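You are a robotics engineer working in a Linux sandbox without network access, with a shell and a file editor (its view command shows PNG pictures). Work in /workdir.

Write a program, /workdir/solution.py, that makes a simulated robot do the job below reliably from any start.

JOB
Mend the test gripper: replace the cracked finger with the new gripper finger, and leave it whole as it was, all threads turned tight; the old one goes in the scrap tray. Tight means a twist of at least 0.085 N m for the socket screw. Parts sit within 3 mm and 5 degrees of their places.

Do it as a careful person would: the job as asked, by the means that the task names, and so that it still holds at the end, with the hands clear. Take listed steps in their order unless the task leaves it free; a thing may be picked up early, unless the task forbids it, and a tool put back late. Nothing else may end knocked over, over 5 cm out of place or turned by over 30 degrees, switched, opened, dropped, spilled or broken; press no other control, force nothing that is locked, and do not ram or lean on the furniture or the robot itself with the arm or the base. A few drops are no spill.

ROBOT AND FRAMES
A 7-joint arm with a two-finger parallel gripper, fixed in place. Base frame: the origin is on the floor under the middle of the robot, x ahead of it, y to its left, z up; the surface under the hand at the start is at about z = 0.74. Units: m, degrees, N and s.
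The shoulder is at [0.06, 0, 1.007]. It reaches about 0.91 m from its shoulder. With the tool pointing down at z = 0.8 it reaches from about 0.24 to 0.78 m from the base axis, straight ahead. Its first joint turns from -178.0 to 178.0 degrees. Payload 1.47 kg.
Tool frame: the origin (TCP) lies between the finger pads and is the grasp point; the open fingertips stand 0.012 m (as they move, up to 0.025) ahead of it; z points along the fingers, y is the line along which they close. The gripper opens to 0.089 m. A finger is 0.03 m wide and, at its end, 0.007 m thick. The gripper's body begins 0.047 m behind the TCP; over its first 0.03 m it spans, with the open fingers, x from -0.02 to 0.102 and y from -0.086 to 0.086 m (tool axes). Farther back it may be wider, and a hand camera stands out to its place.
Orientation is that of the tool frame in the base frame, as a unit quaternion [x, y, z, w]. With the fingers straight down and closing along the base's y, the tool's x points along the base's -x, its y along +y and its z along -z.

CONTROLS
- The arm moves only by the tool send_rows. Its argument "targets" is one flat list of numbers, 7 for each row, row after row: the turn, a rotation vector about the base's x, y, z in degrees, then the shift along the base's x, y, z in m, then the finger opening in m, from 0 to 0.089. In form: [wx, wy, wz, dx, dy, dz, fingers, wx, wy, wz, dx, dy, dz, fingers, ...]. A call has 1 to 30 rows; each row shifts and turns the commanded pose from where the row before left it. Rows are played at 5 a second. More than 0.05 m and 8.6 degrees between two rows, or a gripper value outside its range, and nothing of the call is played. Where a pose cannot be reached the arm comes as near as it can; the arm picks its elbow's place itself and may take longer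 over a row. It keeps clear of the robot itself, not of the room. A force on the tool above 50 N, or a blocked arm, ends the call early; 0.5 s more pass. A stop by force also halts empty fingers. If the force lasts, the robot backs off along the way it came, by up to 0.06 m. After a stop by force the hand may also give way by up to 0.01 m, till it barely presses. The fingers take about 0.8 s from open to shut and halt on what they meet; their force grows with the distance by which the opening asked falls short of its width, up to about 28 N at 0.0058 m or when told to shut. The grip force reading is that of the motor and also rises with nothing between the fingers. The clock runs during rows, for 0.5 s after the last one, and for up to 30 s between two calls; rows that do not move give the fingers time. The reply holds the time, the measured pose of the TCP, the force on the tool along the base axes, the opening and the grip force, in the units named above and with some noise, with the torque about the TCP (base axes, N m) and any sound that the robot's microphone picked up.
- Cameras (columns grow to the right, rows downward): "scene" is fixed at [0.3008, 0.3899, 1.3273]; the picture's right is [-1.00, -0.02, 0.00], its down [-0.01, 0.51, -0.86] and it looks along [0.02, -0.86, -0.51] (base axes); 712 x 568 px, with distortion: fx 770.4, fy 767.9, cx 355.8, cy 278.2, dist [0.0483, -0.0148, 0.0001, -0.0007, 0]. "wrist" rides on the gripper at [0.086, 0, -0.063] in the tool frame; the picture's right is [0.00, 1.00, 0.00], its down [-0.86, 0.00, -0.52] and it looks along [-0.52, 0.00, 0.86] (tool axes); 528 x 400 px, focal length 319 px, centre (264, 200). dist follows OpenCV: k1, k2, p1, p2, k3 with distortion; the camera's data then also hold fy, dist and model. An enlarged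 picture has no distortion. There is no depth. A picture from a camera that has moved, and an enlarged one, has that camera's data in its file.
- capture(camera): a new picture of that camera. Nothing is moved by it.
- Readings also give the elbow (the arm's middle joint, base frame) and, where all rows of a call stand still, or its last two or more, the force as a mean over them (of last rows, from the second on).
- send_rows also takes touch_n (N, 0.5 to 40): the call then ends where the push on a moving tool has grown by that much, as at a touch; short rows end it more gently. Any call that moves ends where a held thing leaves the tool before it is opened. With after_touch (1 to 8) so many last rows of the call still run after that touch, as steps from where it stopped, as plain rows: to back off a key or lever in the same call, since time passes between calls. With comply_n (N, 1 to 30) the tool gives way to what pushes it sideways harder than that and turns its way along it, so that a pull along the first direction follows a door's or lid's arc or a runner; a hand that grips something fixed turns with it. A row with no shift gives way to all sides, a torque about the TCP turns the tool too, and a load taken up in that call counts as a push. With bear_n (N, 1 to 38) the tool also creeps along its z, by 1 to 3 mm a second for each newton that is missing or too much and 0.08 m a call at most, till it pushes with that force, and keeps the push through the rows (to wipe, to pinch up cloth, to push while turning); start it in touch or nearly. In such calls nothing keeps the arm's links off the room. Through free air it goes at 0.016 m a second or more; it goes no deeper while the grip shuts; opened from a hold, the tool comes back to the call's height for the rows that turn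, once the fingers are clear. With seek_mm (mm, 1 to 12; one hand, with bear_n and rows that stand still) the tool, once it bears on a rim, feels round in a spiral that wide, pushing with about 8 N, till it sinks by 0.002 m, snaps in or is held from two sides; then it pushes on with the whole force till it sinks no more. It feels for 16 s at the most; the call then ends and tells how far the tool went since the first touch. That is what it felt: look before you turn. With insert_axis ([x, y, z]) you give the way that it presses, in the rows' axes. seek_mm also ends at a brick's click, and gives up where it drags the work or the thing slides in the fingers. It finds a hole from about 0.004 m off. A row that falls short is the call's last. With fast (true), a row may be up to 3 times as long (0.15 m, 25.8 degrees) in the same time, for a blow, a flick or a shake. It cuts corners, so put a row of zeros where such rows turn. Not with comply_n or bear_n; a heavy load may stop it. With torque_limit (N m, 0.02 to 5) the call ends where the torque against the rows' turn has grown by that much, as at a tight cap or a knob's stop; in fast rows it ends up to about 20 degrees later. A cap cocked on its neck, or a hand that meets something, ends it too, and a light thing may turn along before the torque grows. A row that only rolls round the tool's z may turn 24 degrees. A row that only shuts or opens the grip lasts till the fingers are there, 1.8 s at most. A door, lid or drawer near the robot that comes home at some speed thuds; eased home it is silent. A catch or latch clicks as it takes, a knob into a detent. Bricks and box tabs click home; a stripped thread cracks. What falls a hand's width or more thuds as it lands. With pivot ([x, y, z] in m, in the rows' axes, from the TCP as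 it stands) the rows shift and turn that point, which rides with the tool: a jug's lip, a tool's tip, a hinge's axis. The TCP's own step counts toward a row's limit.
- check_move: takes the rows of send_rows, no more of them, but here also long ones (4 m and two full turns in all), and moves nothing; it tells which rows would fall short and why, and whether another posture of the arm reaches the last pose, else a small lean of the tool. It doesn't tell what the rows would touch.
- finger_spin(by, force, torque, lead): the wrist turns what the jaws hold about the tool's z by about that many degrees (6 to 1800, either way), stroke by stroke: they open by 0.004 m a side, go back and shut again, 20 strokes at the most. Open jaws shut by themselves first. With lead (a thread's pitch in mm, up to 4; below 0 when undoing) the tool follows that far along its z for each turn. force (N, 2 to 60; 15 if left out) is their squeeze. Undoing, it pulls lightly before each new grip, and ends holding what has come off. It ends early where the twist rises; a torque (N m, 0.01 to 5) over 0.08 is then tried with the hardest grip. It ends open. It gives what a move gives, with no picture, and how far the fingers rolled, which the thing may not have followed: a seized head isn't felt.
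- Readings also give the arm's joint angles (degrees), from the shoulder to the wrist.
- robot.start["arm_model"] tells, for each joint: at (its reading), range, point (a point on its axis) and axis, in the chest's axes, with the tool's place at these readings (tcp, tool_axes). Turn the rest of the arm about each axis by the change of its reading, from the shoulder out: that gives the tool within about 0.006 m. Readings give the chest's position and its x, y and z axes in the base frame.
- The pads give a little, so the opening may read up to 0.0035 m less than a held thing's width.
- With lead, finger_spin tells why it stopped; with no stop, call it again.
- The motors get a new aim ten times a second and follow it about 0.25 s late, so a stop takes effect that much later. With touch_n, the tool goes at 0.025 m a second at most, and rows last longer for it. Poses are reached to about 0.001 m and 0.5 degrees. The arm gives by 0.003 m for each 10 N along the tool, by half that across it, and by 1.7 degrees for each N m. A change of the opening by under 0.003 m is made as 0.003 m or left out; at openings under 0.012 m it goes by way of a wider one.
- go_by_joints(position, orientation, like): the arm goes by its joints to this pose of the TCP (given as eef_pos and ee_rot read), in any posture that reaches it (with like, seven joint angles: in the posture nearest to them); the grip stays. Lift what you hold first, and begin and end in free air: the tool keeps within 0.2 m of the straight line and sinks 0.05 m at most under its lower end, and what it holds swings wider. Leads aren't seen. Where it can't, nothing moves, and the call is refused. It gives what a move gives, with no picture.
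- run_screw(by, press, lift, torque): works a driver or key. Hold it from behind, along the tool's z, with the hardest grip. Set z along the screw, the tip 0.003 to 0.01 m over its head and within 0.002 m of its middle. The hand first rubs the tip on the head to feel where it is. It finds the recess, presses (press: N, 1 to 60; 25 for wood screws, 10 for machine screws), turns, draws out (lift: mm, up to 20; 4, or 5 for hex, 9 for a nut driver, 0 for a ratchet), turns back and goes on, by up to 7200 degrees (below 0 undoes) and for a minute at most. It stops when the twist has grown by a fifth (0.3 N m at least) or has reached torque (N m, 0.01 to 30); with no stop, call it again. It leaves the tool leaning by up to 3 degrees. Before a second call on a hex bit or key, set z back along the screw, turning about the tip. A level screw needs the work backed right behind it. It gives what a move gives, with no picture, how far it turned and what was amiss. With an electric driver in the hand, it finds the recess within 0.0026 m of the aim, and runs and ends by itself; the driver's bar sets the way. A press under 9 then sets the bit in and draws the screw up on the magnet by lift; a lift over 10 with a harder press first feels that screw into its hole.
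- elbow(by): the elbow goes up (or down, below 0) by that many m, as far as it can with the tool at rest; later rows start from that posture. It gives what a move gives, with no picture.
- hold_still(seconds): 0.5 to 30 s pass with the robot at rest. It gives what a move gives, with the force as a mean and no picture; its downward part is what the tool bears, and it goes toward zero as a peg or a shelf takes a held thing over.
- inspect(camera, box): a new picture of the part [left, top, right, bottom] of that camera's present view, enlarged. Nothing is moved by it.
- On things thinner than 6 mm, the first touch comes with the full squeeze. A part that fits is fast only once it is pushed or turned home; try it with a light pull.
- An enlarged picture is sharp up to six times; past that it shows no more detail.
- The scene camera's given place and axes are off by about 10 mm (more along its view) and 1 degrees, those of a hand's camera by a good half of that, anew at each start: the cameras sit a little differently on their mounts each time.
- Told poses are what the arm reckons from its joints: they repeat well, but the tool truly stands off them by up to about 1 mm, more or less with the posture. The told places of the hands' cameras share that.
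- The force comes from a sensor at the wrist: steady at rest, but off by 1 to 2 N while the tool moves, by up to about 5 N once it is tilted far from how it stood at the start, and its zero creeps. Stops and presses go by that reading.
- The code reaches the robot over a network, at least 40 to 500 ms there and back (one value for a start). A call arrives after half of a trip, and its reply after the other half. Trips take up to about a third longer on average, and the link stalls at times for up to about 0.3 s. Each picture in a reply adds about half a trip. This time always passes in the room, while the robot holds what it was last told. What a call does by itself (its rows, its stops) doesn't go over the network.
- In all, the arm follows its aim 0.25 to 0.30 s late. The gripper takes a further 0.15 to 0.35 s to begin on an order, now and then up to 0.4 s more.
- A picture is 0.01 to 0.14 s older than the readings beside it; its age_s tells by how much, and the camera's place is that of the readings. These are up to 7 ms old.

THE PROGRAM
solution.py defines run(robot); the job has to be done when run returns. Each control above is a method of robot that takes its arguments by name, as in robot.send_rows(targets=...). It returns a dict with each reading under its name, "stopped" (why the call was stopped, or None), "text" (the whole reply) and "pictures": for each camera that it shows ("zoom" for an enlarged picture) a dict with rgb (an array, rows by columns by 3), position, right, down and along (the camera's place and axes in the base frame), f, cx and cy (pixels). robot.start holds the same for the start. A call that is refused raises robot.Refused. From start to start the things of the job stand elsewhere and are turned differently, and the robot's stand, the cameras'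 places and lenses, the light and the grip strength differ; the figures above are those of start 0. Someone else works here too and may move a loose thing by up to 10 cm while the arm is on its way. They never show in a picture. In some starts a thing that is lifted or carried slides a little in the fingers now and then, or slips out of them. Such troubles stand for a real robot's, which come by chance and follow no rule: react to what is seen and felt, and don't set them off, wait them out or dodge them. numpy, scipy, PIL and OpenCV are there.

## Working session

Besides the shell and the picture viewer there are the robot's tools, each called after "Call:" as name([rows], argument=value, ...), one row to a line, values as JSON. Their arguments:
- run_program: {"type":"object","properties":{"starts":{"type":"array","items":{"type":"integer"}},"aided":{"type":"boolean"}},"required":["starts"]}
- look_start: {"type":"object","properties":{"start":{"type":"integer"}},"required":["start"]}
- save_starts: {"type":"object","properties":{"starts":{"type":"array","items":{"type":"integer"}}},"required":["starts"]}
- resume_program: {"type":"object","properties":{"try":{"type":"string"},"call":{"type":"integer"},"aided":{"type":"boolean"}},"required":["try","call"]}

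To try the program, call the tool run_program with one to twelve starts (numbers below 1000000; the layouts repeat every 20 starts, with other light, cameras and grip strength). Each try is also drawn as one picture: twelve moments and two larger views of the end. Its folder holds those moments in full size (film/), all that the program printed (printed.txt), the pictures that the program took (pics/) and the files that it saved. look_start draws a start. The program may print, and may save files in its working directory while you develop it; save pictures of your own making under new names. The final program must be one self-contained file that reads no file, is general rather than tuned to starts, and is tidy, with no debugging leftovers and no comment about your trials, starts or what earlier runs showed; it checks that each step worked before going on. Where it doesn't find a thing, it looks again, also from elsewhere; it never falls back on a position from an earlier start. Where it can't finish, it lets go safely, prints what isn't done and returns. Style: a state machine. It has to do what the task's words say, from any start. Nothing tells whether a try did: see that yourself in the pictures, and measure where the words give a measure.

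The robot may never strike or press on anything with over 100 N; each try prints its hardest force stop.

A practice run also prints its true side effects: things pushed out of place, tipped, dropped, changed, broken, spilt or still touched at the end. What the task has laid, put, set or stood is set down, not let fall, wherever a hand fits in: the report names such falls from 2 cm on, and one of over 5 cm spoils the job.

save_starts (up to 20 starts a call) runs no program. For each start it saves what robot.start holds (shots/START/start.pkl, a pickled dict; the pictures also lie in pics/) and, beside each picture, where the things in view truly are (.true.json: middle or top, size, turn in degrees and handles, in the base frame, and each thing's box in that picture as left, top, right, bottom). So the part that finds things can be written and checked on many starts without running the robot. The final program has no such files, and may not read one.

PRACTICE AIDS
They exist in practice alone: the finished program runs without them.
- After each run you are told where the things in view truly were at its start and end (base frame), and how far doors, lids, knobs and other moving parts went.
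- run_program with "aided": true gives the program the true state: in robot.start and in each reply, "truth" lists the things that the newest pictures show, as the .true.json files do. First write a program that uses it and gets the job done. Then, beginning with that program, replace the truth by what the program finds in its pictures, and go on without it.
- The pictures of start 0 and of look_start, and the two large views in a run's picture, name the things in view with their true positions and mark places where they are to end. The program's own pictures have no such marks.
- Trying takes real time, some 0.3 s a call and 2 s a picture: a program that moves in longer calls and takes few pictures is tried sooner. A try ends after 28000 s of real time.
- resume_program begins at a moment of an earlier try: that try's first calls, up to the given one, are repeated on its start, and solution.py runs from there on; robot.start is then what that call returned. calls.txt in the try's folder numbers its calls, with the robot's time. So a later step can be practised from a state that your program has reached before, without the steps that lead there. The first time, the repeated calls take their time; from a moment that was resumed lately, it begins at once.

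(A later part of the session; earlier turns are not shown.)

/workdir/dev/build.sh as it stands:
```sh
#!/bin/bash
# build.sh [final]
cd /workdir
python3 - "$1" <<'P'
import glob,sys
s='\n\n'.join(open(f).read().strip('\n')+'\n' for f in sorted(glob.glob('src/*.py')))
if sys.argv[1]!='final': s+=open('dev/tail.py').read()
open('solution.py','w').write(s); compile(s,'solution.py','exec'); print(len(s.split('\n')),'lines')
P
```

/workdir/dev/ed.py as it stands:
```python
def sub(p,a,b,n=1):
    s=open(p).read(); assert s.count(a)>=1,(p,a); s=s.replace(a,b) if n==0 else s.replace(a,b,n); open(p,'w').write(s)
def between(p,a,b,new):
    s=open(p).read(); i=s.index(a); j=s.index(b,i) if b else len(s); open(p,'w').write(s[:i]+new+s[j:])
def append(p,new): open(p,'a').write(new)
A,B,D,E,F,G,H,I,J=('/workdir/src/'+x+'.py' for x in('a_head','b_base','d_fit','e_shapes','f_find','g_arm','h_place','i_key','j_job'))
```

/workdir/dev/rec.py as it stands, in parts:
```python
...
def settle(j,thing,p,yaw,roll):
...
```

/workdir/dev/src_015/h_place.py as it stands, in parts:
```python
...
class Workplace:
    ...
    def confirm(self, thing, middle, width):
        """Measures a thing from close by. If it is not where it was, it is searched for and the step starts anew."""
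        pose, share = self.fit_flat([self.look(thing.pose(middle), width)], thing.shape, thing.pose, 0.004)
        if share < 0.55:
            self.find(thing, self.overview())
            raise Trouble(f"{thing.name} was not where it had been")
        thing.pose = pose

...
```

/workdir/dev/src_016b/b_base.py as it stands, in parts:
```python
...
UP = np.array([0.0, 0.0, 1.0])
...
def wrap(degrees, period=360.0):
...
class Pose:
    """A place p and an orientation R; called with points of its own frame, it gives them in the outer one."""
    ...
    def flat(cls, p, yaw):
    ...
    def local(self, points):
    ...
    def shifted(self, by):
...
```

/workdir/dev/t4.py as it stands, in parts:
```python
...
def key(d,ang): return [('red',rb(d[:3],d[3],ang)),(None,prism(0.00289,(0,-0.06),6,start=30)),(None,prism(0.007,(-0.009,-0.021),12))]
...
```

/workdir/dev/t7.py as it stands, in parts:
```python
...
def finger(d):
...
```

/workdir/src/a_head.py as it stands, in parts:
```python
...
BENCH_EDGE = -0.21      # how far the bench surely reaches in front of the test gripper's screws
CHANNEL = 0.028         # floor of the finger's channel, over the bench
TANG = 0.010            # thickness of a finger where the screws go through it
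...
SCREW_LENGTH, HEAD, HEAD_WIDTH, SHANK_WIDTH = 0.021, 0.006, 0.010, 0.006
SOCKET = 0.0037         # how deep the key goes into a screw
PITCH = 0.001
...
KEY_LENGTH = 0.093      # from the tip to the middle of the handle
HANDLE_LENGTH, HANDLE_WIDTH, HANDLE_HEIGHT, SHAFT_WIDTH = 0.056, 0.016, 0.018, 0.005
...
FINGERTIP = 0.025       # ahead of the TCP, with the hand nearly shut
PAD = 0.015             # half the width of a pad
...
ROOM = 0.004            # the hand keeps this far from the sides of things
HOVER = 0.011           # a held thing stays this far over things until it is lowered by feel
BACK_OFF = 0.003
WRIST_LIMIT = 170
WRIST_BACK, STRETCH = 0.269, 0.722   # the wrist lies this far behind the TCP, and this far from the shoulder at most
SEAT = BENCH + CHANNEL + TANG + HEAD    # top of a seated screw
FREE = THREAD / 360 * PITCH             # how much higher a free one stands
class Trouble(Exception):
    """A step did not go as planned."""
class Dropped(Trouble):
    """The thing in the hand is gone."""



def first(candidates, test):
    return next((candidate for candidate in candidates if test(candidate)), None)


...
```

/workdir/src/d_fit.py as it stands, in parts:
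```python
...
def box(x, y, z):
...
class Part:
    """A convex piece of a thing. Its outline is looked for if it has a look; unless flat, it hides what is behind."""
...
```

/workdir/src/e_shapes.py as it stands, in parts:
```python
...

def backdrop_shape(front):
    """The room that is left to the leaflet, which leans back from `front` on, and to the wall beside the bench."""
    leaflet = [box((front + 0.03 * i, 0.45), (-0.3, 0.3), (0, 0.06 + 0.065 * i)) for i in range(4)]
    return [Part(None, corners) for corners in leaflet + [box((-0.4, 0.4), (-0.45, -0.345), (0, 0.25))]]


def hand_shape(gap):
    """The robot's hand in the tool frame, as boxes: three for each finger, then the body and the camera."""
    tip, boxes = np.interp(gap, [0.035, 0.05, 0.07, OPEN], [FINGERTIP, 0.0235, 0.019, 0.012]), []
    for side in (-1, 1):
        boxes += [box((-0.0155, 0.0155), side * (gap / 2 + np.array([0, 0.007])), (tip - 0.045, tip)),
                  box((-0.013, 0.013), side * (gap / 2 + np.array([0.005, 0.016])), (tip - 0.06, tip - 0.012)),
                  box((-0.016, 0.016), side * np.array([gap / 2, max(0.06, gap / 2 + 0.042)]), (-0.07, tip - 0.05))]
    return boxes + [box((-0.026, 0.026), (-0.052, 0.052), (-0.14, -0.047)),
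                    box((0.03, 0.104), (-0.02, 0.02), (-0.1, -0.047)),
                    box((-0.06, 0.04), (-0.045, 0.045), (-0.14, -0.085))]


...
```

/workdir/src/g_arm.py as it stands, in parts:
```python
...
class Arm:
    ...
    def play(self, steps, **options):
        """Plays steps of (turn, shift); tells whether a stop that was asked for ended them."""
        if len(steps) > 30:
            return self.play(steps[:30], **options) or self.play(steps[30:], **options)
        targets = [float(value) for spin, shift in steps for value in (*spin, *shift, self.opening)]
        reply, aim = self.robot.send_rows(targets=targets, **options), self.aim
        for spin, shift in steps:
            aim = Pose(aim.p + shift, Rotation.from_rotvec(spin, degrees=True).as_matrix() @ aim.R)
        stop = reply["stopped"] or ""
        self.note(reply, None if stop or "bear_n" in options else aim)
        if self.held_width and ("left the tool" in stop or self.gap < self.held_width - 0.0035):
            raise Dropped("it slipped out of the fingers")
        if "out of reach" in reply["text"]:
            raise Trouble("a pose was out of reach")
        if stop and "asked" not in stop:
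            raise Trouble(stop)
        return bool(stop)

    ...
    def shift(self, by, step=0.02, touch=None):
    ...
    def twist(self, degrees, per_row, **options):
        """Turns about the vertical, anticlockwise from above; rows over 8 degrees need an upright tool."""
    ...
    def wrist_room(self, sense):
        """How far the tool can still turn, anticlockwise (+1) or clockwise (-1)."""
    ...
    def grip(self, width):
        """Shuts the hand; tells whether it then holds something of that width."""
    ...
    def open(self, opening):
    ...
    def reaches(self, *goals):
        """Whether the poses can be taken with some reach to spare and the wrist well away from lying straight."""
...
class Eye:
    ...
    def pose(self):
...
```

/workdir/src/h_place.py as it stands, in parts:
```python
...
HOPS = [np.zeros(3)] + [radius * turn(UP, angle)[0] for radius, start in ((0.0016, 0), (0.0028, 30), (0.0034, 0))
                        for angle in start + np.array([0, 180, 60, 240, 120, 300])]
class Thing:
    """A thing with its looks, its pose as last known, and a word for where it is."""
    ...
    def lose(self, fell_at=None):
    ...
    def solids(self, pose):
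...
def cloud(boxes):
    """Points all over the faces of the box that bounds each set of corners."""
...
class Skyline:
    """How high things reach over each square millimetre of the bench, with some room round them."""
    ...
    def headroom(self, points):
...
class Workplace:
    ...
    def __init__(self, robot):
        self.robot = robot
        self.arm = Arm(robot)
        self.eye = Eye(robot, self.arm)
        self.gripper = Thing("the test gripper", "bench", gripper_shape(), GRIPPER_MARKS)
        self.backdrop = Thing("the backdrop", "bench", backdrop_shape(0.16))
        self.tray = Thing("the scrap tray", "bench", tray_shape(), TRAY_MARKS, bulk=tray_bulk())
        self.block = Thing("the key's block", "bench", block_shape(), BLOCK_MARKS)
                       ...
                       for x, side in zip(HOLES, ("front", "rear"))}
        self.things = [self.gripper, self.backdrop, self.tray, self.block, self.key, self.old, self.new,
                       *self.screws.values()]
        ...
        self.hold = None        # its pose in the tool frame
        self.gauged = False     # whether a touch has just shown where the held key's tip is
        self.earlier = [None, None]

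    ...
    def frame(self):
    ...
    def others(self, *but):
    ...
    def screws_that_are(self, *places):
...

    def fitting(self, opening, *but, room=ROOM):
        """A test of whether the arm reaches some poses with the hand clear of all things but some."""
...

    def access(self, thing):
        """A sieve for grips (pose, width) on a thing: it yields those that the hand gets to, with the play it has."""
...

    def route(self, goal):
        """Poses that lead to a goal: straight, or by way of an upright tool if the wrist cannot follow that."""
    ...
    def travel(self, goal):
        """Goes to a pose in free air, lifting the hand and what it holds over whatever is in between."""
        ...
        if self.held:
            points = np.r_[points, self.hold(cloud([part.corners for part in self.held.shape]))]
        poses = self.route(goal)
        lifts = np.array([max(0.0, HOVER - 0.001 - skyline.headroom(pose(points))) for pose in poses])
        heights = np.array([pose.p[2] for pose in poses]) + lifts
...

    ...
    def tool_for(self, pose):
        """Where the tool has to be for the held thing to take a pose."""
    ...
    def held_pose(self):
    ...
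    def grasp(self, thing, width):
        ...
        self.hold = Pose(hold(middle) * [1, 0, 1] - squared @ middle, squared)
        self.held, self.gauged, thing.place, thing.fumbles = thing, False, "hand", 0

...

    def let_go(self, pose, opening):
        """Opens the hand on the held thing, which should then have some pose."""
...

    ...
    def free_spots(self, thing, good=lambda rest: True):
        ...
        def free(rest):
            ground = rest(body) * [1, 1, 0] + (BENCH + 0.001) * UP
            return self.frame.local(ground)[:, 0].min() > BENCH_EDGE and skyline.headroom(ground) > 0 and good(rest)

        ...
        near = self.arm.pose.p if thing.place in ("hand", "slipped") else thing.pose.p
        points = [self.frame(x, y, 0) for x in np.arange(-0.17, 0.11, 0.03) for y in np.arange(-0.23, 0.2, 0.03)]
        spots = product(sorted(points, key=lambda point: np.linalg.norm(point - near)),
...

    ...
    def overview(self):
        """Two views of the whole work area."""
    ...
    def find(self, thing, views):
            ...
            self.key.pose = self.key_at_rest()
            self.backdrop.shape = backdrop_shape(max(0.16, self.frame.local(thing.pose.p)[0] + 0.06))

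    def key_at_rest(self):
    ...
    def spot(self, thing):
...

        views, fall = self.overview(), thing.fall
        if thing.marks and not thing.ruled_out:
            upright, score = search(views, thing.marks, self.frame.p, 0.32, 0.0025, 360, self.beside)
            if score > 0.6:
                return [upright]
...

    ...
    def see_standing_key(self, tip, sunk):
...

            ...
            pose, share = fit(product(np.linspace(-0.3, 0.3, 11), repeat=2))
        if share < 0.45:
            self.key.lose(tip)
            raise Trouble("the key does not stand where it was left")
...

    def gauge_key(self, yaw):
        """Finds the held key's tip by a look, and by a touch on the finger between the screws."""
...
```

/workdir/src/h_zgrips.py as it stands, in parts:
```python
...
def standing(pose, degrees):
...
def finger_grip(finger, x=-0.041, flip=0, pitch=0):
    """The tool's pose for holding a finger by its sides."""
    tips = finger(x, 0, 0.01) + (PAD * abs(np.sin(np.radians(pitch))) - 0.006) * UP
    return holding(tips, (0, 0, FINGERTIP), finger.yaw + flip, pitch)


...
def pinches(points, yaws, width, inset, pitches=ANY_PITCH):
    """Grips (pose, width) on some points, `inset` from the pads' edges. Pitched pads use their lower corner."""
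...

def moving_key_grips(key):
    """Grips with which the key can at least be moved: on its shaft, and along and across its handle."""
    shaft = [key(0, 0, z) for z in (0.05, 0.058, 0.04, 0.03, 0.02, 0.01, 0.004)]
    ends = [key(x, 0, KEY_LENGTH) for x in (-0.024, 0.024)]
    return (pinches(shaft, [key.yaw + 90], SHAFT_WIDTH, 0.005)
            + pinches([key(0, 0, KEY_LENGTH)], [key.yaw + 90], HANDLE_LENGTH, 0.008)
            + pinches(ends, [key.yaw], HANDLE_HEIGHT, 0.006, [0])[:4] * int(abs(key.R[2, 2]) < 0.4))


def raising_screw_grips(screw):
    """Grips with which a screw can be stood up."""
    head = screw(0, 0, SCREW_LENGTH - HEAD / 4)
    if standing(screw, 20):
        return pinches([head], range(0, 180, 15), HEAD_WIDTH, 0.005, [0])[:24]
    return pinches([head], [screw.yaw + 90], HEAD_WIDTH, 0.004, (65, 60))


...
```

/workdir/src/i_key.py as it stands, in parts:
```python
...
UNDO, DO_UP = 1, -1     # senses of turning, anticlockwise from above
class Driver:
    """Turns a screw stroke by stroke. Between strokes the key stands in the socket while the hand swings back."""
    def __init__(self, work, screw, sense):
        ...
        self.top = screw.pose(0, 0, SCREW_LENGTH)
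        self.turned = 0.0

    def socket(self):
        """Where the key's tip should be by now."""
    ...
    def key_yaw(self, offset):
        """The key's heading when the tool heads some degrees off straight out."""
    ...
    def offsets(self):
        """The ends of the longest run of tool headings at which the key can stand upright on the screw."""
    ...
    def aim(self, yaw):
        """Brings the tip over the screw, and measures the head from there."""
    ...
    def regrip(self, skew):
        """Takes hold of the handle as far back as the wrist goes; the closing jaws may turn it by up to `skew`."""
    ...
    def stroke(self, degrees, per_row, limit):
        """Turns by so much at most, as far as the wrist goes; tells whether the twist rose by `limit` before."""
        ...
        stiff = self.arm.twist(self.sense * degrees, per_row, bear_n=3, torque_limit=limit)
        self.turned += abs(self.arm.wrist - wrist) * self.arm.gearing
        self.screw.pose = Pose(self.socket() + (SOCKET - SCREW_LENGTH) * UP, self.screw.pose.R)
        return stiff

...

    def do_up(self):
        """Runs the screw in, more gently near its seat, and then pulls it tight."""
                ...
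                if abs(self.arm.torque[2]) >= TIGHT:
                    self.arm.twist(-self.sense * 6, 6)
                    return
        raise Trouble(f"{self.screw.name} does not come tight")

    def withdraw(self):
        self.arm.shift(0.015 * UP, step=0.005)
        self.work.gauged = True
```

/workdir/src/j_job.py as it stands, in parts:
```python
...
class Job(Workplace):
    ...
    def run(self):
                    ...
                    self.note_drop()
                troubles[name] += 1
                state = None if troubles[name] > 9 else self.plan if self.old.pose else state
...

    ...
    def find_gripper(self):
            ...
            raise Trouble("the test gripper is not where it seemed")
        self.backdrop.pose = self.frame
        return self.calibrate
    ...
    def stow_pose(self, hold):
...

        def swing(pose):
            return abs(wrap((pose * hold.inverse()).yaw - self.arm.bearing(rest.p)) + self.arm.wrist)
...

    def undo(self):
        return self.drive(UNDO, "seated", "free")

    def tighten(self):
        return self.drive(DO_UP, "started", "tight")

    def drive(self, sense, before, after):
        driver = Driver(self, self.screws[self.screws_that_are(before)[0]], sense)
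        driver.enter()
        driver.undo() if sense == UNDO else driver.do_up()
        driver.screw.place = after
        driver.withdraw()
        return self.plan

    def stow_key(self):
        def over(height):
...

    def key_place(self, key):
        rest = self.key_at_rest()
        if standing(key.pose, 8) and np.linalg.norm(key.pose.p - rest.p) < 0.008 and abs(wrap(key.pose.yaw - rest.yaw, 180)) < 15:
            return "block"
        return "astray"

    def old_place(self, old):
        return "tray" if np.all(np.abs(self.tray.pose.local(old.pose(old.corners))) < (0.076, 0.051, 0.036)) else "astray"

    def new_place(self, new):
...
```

```bash
cd /workdir; cp -r src dev/src_018; cat > /tmp/e1.py <<'P'
exec(open('/workdir/dev/ed.py').read())
Z='/workdir/src/h_zgrips.py'
# 1
sub(Z,'''    """The tool's pose for holding a finger by its sides."""
    tips = finger(x, 0, 0.01) + (PAD * abs(np.sin(np.radians(pitch))) - 0.006) * UP
''','''    """The tool's pose for holding a finger by its sides: on its thick part, high enough to clear the channel's walls."""
    tips = finger(x, 0, 0.01) + (PAD * abs(np.sin(np.radians(pitch))) - (0.003 if x < -0.027 else 0.006)) * UP
''')
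# 2 wall
sub(A,'''CHANNEL = 0.028 ''','''WALL = -0.32            # how far it is surely free to their right, where a wall stands
CHANNEL = 0.028 ''')
sub(A,'''WRIST_LIMIT = 170
''','''WRIST_LIMIT, WRIST_RADIUS = 170, 0.06
''')
sub(A,'''    """The thing in the hand is gone."""


''','''    """The thing in the hand is gone."""


class Bumped(Trouble):
    """The arm has run into something."""

''')
sub(G,'''            raise Trouble(stop)''','''            raise Bumped(stop)''')
between(E,'def backdrop_shape','def hand_shape','''def leaflet_shape(front):
    """The room that is left to the leaflet, which leans back from `front` on, in the test gripper's frame."""
    return [Part(None, box((front + 0.03 * i, 0.45), (-0.3, 0.3), (0, 0.06 + 0.065 * i))) for i in range(4)]


''')
sub(H,'self.backdrop = Thing("the backdrop", "bench", backdrop_shape(0.16))','self.leaflet = Thing("the leaflet", "bench", leaflet_shape(0.16))')
sub(H,'self.backdrop.shape = backdrop_shape(','self.leaflet.shape = leaflet_shape(')
sub(H,'self.gripper, self.backdrop,','self.gripper, self.leaflet,')
sub(J,'self.backdrop.pose','self.leaflet.pose')
between(H,'    def fitting(','    def access(','''    def past_wall(self, pose, points):
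        """How far the wrist, or some points of the tool frame, would come too near the wall."""
        wrist = self.frame.local(pose(0, 0, -WRIST_BACK))[1] - WRIST_RADIUS
        return max(0.0, WALL - min(wrist, self.frame.local(pose(points))[:, 1].min()))

    def fitting(self, opening, *but, room=ROOM):
        """A test of whether the arm reaches some poses with the hand clear of all things but some."""
        def clear(pose):
            return skyline.headroom(pose(hand)) > -0.002 and not self.past_wall(pose, hand)

        skyline, hand = Skyline(self.others(*but), room), cloud(hand_shape(opening))
        return lambda *poses: all(map(clear, poses)) and self.arm.reaches(*poses)

''')
sub(H,'''        poses = self.route(goal)
        lifts''','''        poses = [pose.shifted(self.past_wall(pose, points) * self.frame.R[:, 1]) for pose in self.route(goal)]
        lifts''')
sub(H,'''            return self.frame.local(ground)[:, 0].min() > BENCH_EDGE and skyline.headroom(ground) > 0 and good(rest)''',
'''            on_bench = np.all(self.frame.local(ground)[:, :2] > (BENCH_EDGE, WALL))
            return on_bench and skyline.headroom(ground) > 0 and good(rest)''')
sub(H,'np.arange(-0.17, 0.11, 0.03)','np.arange(-0.17, 0.05, 0.03)')
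sub(J,'troubles[name] += 1','troubles[name] += 4 if isinstance(trouble, Bumped) else 1')
# 3 driver
sub(H,'''        self.gauged = False     # whether a touch has just shown where the held key's tip is
''','')
sub(H,'self.held, self.gauged, thing.place, thing.fumbles = thing, False, "hand", 0','self.held, thing.place, thing.fumbles = thing, "hand", 0')
sub(I,'''        self.turned = 0.0

''','''        self.loose = self.top[2] > SEAT + 0.3 * FREE
        self.low, self.high = self.offsets()
        self.turned = 0.0

''')
between(I,'    def swing(','    def let_go(','''    def room(self, way):
        """How far the key can turn one way, in the hold in which it has been brought."""
        return min(self.high + self.arm.wrist if way > 0 else -self.arm.wrist - self.low, self.arm.wrist_room(way))

    def swing(self, degrees):
        """Turns the key about its tip while pressing it down; tells whether the twist rose."""
        pivot = self.work.held_pose().p - self.arm.pose.p
        return self.arm.twist(degrees, 7.5, bear_n=4, insert_axis=[0, 0, -1], pivot=pivot.tolist(), torque_limit=0.12)

    def feel(self):
        """Presses the key on and turns it to and fro, until it has sunk in and drives; gives how deep it is."""
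        self.arm.play([(np.zeros(3), np.zeros(3))] * 4, bear_n=4, insert_axis=[0, 0, -1])
        way, depth = DO_UP if self.room(DO_UP) > 60 else UNDO, 0.0
        for _ in range(6):
            way, sunk = way if self.room(way) > 30 else -way, depth > 0.0027
            stiff = self.swing(way * min(40 if sunk else 75, self.room(way)))
            depth = self.top[2] - self.work.held_pose().p[2]
            if stiff or sunk or not 0.0006 < depth < 0.0054:
                break
        return depth

    def enter(self):
        """Sets the key into the socket. A loose screw is at once turned as far as the hand goes."""
        work, far_end = self.work, self.low if self.sense == UNDO else self.high
        yaw = self.key_yaw(far_end if self.loose else np.clip(-self.arm.wrist, self.low, self.high))
        work.gauge_key(yaw)
        self.aim(yaw)
        for hop in HOPS[:7]:
            work.settle(Pose.flat(self.top + 0.7 * hop + 0.008 * UP, yaw))
            depth = self.feel()
            if 0.0027 < depth < 0.0054:
                if self.loose:
                    self.swing(self.sense * self.room(self.sense))
                    self.count(abs(self.arm.wrist + far_end))
                return
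            self.arm.shift(0.012 * UP)
            if not -0.001 < depth < 0.0027:
                break
            work.travel(work.tool_for(Pose.flat(self.top + HOVER * UP, yaw)))
        raise Trouble(f"the key did not go into {self.screw.name}")

    def count(self, degrees):
        self.turned += degrees
        self.screw.pose = Pose(self.socket() + (SOCKET - SCREW_LENGTH) * UP, self.screw.pose.R)

''')
sub(I,'''        self.turned += abs(self.arm.wrist - wrist) * self.arm.gearing
        self.screw.pose = Pose(self.socket() + (SOCKET - SCREW_LENGTH) * UP, self.screw.pose.R)
''','''        self.count(abs(self.arm.wrist - wrist) * self.arm.gearing)
''')
between(I,'    def undo(','    def do_up(','''    def undo(self):
        """Runs the screw out; tells whether it is free.

        A screw that is nearly free would not hold the key up. So the last stroke begins well before that, and the key
        is not let go at all in a screw that was found loose.
        """
        needed = (SEAT + FREE - self.top[2]) / PITCH * 360 + 50
        while self.turned < needed and not self.loose:
            self.regrip(26)
            room = self.arm.wrist_room(UNDO)
            if self.stroke(max(20, room - 180) if 0 < needed - self.turned - room < 180 else room, 24, 0.6):
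                raise Trouble(f"{self.screw.name} does not turn")
        return self.turned >= needed

''')
sub(I,'''                    self.arm.twist(-self.sense * 6, 6)
                    return
''','''                    self.arm.twist(-self.sense * 6, 6)
                    return True
''')
between(I,'''
    def withdraw(''',None,'')
between(J,'    def undo(self):','    def stow_key(','''    def undo(self):
        return self.drive(UNDO, Driver.undo, "seated", "free")

    def tighten(self):
        return self.drive(DO_UP, Driver.do_up, "started", "tight")

    def drive(self, sense, run_through, before, after):
        driver = Driver(self, self.screws[self.screws_that_are(before)[0]], sense)
        driver.enter()
        if run_through(driver):
            driver.screw.place = after
        self.arm.shift(0.015 * UP, step=0.005)
        return self.plan

''')
# 5
sub(H,'if share < 0.45:\n            self.key.lose(tip)','if share < 0.55:\n            self.key.lose(tip)')
# 6
sub(H,'''        views, fall = self.overview(), thing.fall
''','''        views, fall = self.overview(), thing.fall
        for view in views:
            view.screens += self.tray.solids(self.tray.pose) * (thing is self.key)
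''')
# 7
between(Z,'def moving_key_grips','def raising_screw_grips','''def moving_key_grips(key):
    """Grips with which the key can at least be moved: on its shaft, and along and across its handle."""
    def off_the_neck(grip):
        x, _, z = grip[0].local(key(0, 0, KEY_LENGTH - 0.021))
        return abs(x) > PAD + 0.003 or z > FINGERTIP + 0.005

    shaft = [key(0, 0, z) for z in (0.05, 0.058, 0.04, 0.03, 0.02, 0.01, 0.004)]
    ends = [key(x, 0, KEY_LENGTH) for x in (-0.024, 0.024)]
    return (list(filter(off_the_neck, pinches(shaft, [key.yaw + 90], SHAFT_WIDTH, 0.005)))
            + pinches([key(0, 0, KEY_LENGTH)], [key.yaw + 90], HANDLE_LENGTH, 0.008)
            + pinches(ends, [key.yaw], HANDLE_HEIGHT, 0.006, [0])[:4] * int(abs(key.R[2, 2]) < 0.4))


''')
# 9
between(J,'    def key_place(','    def old_place(','''    def key_place(self, key):
        rest = self.key_at_rest()
        skew = wrap(key.pose.yaw - rest.yaw, 180)
        if standing(key.pose, 15) and np.linalg.norm(key.pose.p - rest.p) < 0.015 and abs(skew) < 20:
            key.pose = Pose.flat(rest.p, rest.yaw + skew)
            return "block"
        return "astray"

''')
P
python3 /tmp/e1.py && dev/build.sh && grep -n "backdrop\|gauged\|withdraw" -r src dev/*.py | grep -v sol_0; cat dev/dry.py; cat dev/rec.py
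```

```text
2096 lines
dev/dry.py:36:    T=truth(n); F=true_fixture(T); bot=Bot(n); j=bot.job=Job(bot); j.gripper.pose=j.backdrop.pose=F
# kinematic dry run: vision and touch are stubbed; checks the flow, reach and clearances for all layouts
exec(open('/workdir/dev/off.py').read())
import traceback
def truth(s):
    T={}
    for f in glob.glob(f'/workdir/shots/{s}/pics/*.true.json'):
        for t in json.load(open(f))['things']: T.setdefault(t['name'],[]).append(t)
    return T
KEYS={1:None,4:(0.1476,-0.1394,-89.7),6:(0.05,-0.16,-80),9:(0.1,-0.17,-90),10:(0.05,-0.16,-90),12:(0.05,-0.16,-90),16:(0.084,-0.163,-94),19:(0.1,-0.16,-90)}
class Bot:
    class Refused(Exception): pass
    def __init__(s,n):
        s.start=pickle.load(open(f'/workdir/shots/{n}/start.pkl','rb')); s.P=Pose(s.start['eef_pos'],Rotation.from_quat(s.start['ee_rot']).as_matrix()); s.gap=0.089; s.t=0; s.bad=[]; s.free=True; s.tq=0
    def reply(s,stop=None):
        q=s.job.arm.posture(s.P) if not s.free else None
        w=q[6] if q is not None else wrap(s.job.arm.bearing(s.P.p)-s.P.yaw)
        return {'eef_pos':s.P.p,'ee_rot':Rotation.from_matrix(s.P.R).as_quat(),'ft_force':[0,0,0],'wrist_torque':[0,0,s.tq],'finger_gap':s.gap,'joint angles':[0]*6+[w],'stopped':stop,'elbow':np.array([0.06,0,1.3]),'text':''}
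    def go_by_joints(s,position,orientation,like): s.P=Pose(position,Rotation.from_quat(orientation).as_matrix()); s.free=False; return s.reply()
    def elbow(s,by): return s.reply()
    def capture(s,camera): return {'pictures':s.start['pictures']}
    def send_rows(s,targets,pivot=None,**k):
        rows=np.reshape(targets,(-1,7)); assert 1<=len(rows)<=30; s.t+=len(rows)*0.2+1.1; j=s.job; stop=None; s.tq=0
        piv=s.P.p+pivot if pivot else None
        for r in rows:
            roll=np.linalg.norm(np.cross(r[:3],s.P.R[:,2]))<0.1 and not r[3:6].any()
            assert np.linalg.norm(r[:3])<=(24.01 if roll else 8.6) and np.linalg.norm(r[3:6])<=0.05,r
            R=Rotation.from_rotvec(r[:3],degrees=True).as_matrix(); s.P=Pose((s.P.p if piv is None else piv+R@(s.P.p-piv))+r[3:6],R@s.P.R)
            if not s.free and not roll:
                q=j.arm.posture(s.P)
                if q is None or q[5]<5 or abs(q[6])>176: s.bad.append((s.tag,np.round(j.frame.local(s.P.p),3).tolist() if j.frame else 0,None if q is None else np.round(q[4:]).tolist(),'yaw',round(wrap(s.P.yaw-j.arm.bearing(s.P.p))),'z',np.round(s.P.R[:,2]@turn(UP,j.arm.bearing(s.P.p)),2).tolist(),'r',round(np.hypot(*(s.P.p-j.arm.shoulder)[:2]),3),'w',round(np.linalg.norm(s.P(0,0,-WRIST_BACK)-j.arm.shoulder),3),len(s.bad)))
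        s.gap=rows[-1,6] or s.width
        if 'bear_n' in k and pivot: s.P=s.P.shifted(UP*(s.drv.top[2]-SOCKET-j.held_pose().p[2]+j.arm.pose.p[2]-s.P.p[2]))
        if k.get('torque_limit')==0.12 and not pivot and s.drv.turned>1700: stop='asked'; s.tq=0.25
        return s.reply(stop)
def dry(n,upto=None):
    T=truth(n); F=true_fixture(T); bot=Bot(n); j=bot.job=Job(bot); j.gripper.pose=j.backdrop.pose=F
    t=T['gripper finger'][0]; P=Pose.flat([*t['centre'][:2],BENCH],t['yaw']+90); NF=Pose(P(0.037,-0.003,0),P.R)
    if 'hex key' in T: k=T['hex key'][0]; B=Pose.flat([*k['centre'][:2],BENCH],k['yaw']); B=Pose(B(-KEY_HOLE,0,0),B.R)
    else: B=F*Pose.flat([*KEYS[n][:2],0],KEYS[n][2])
    G=globals()
    def search(views,marks,around,*a):
        m=marks[0][0]
        if marks is GRIPPER_MARKS: return F,1
        if m=='red' and len(views)==1: return Pose.flat(around,j.key.pose.yaw),1
        return {'blue':NF,'cream':B,'red':F*Pose.flat([-0.021,0.204,0],0)}[m],1
    G['search']=search
    def fit(views,parts,place,count,*a):
        if count==2:
            g=place(np.zeros(2))
            if j.held: return g,1
            x=min(HOLES,key=lambda x:abs(F.local(g.p)[0]-x)); up=FREE*(j.screws[x].place in('free','started'))
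            return along_sight(views[0].pose.p-0.018*UP,g.shifted((up-FREE/2)*UP),g.p[2]),1
        return place(np.zeros(count)),1
    G['fit_shape']=fit; G['fit_best']=lambda v,p,pl,*a:fit(v,p,pl[len(pl)//2] if len(pl)!=27 else pl[10],*a); G['fit_mount']=lambda v,g:(np.zeros(6),g,0)
    class V: pass
    def look(at=None,width=None): v=V(); v.screens=[]; v.pose=j.eye.pose; return v
    j.eye.look=look
    grasp=j.grasp
    def g(thing,width):
        bot.width=width; grasp(thing,width)
    j.grasp=g
    j.see_held_key=lambda:None
    def gauge(yaw):
        j.travel(j.tool_for(Pose.flat(j.frame(-0.04,-0.068,0.068),yaw))); j.travel(j.tool_for(Pose.flat(j.frame(0,0,0.06),yaw)))
    j.gauge_key=gauge
    def locate(thing):
        j.spread(OPEN)
        for side in sorted((1,-1),key=lambda side:side*j.arm.wrist): j.view_from(side,thing.pose(thing.fall.middle),0.1)
    j.locate=locate
    class D(Driver0):
        def __init__(s,*a): super().__init__(*a); bot.drv=s
    G['Driver']=D; seq=[]
    state=j.find_gripper
    try:
        while state:
            if state.__name__==upto: return j,bot
            bot.tag=state.__name__; state=state()
            if bot.tag!='plan': seq.append(bot.tag)
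            if bot.tag=='take_key': seq.append(f"<{np.degrees(np.arcsin(j.hold.R[0,2])):.0f},{wrap(j.arm.pose.yaw-F.yaw):.0f}>")
            if bot.tag=='turn_new': seq.append(f"<{np.round(F.local(j.new.pose.p),2)[:2]},{wrap(j.new.pose.yaw-F.yaw):.0f}>")
            if len(seq)>60: break
    except Trouble as e: seq.append(f'!! {bot.tag} {e}')
    except Exception: print(traceback.format_exc()[-600:])
    print(n,f't{bot.t:.0f}',' '.join(x for x in seq if x[0] in '<!' or x in('finish','turn_new','give_up')),j.left_to_do(),len(bot.bad),bot.bad[:3])
Driver0=Driver
for n in map(int,sys.argv[1:]) if sys.argv[1:] else range(20): dry(n)
# recovery planning coverage: rec.py kind count layouts...   kind = slip|screw|key|old|new
src=open('/workdir/dev/dry.py').read().rsplit('for n in',1)[0]; exec(src)
import copy,io,contextlib
from multiprocessing import Pool
kind,count=sys.argv[1],int(sys.argv[2]); FRONT,REAR=HOLES
Bot.hold_still=lambda s,seconds: s.reply()
def settle(j,thing,p,yaw,roll):
    sk=Skyline(j.others(thing),0); sk.heights[sk.heights<BENCH+0.0061]+=0
    pts=np.concatenate([cloud([q.corners]) if kind!='screw' else q.corners for q in thing.shape if q.walls is not None]); com={'key':[0,0,0.07],'screw':[0,0,0.0125],'slip':[0,0,0.0125]}.get(kind,[-0.04,0,0.009])
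    best=None
    for d in (range(-60,61,3) if kind=='key' else range(-15,16,3) if kind in('old','new') else [0]):
        R=turn(UP,yaw)@(turn([1,0,0],roll+d) if kind not in('old','new') else turn([0,1,0],d)@turn([1,0,0],roll)); P=Pose(p-R@com,R); P=P.shifted(-sk.headroom(P(pts))*UP)
        if best is None or P(com)[2]<best(com)[2]: best=P
    return best,best(com)[2]-BENCH
def one(n):
    rnd=np.random.default_rng(n); out=[]
    with contextlib.redirect_stdout(io.StringIO()): j,bot=dry(n,{'key':'take_screw','screw':'take_screw','slip':'take_screw','old':'take_old','new':'take_new'}[kind])
    thing={'key':j.key,'screw':j.screws[FRONT],'slip':j.screws[FRONT],'old':j.old,'new':j.new}[kind]
    saved=[(t,t.pose,t.place,t.shape) for t in j.things]; P0=bot.P
    for i in range(count):
        for t,pose,place,shape in saved: t.pose,t.place,t.shape=pose,place,shape
        j.held=j.arm.held_width=None; bot.P=P0; j.arm.note(bot.reply()); bot.bad=[]
        if kind in('screw','slip') and i%2: thing=j.screws[REAR]; j.screws[FRONT].place='new finger'; j.screws[FRONT].pose=None; j.new.shape=finger_shape('blue',[FRONT])
        elif kind in('screw','slip'): thing=j.screws[FRONT]
        goal={'key':j.block.pose.p,'old':j.tray.pose.p}.get(kind,j.new.pose.p)
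        while True:
            p=j.frame.p+rnd.uniform(0,1)*(goal-j.frame.p)+rnd.normal(0,0.035,3)*[1,1,0]
            roll={'key':[90],'screw':[82,82,82,180],'slip':[82]}.get(kind,[0,0,90,-90,180]); pose,h=settle(j,thing,p,rnd.uniform(-180,180),rnd.choice(roll))
            if h<{'screw':0.016,'key':0.06}.get(kind,0.03) and j.frame.local(pose(thing.corners))[:,0].min()>-0.23: break
        if kind=='slip':
            bot.P=Pose(p+0.08*UP,tool_down(j.frame.yaw)); bot.gap=bot.width=j.arm.opening=0.0001; j.arm.note(bot.reply()); thing.place='slipped'; thing.fell_at=p
        else: thing.pose,thing.place=pose,'unknown'
        seq=[]; state=j.plan; where=np.round(j.frame.local(pose((thing.corners.min(0)+thing.corners.max(0))/2))*1000).astype(int).tolist(); t0=time.time()
        try:
            while state.__name__ in('plan','check_thing','fetch_stray','stow_key','insert_screw','scrap_old','turn_new','empty_hand','fetch_new') and len(seq)<12:
                bot.tag=state.__name__; state=state()
                if bot.tag=='empty_hand':
                    pose=thing.pose=thing.lying(bot.P.p*[1,1,0]+BENCH*UP+bot.P.R[:,0]*rnd.normal(0,0.008),bot.P.yaw+rnd.choice([90,-90])+rnd.normal(0,10),82); where=np.round(j.frame.local(pose.p)*1000).astype(int).tolist()
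                if bot.tag not in('plan','check_thing'): seq.append(bot.tag[:5])
            res='ok' if len(seq)<12 else 'loop'
        except Trouble as e: res=f'{bot.tag} {e} '+str([f.name+str(f.lineno) for f in traceback.extract_tb(e.__traceback__)][1:-1])
        if __import__("os").environ.get("V"): print(n,where,np.round(pose.R[2],1),seq,res,f"{time.time()-t0:.0f}s",flush=True)
        out.append((res,len(seq),len(bot.bad),f"{n} {where} y{wrap(pose.yaw-j.frame.yaw):.0f} up{np.round(pose.R[2],1).tolist()} {seq} {res} {bot.bad[:1]} nbad {len(bot.bad)} {time.time()-t0:.0f}s",time.time()-t0))
    return out
with Pool(2) as pool: R=sum(pool.map(one,list(map(int,sys.argv[3:])) or range(20),1),[])
print(kind,Counter(r[0] for r in R),Counter(r[1] for r in R if r[0]=='ok'),'bad',sum(r[2]>0 for r in R),'tmax %.0f'%max(r[4] for r in R))
for r in [r for r in R if r[0]!='ok' or r[2] or r[4]>30][:int(__import__('os').environ.get('N',14))]: print(r[3][:260])
```

```bash
cd /workdir; sed -i 's/j.backdrop.pose/j.leaflet.pose/' dev/dry.py; export OMP_NUM_THREADS=1; (python3 dev/dry.py 0 1 2 3 4 5 6 7 8 9 > /tmp/d1.txt 2>&1 &) ; python3 dev/dry.py 10 11 12 13 14 15 16 17 18 19 > /tmp/d2.txt 2>&1; sleep 20; cut -c1-330 /tmp/d1.txt /tmp/d2.txt
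```

```text
0 t767 <-0,12> <-0,12> finish [] 0 []
1 t761 <10,-7> <10,-7> finish [] 0 []
2 t788 turn_new <[-0.14 -0.15],-90> <0,31> <-0,31> finish [] 0 []
3 t754 <0,11> <0,11> finish [] 0 []
4 t756 <15,0> <15,0> finish [] 0 []
5 t791 turn_new <[-0.07 -0.2 ],0> <0,4> <0,4> finish [] 0 []
6 t809 turn_new <[-0.12 -0.17],-180> <-0,10> <0,10> finish [] 0 []
7 t754 <0,18> <0,18> finish [] 0 []
8 t755 <0,-10> <0,-10> finish [] 0 []
9 t761 <10,0> <10,0> finish [] 0 []
10 t761 <0,0> <0,-0> finish [] 0 []
11 t764 <0,10> <-0,10> finish [] 0 []
12 t796 turn_new <[-0.14  0.  ],-90> <-0,-0> <0,0> finish [] 0 []
13 t754 <0,5> <0,5> finish [] 0 []
14 t752 <0,22> <-0,22> finish [] 0 []
15 t794 turn_new <[-0.16 -0.2 ],-120> <0,-3> <0,-3> finish [] 0 []
16 t760 <0,-4> <0,-4> finish [] 0 []
17 t760 <0,-1> <-0,-1> finish [] 0 []
18 t790 turn_new <[-0.07 -0.2 ],-120> <-0,12> <0,12> finish [] 0 []
19 t770 <10,0> <10,0> finish [] 0 []
```

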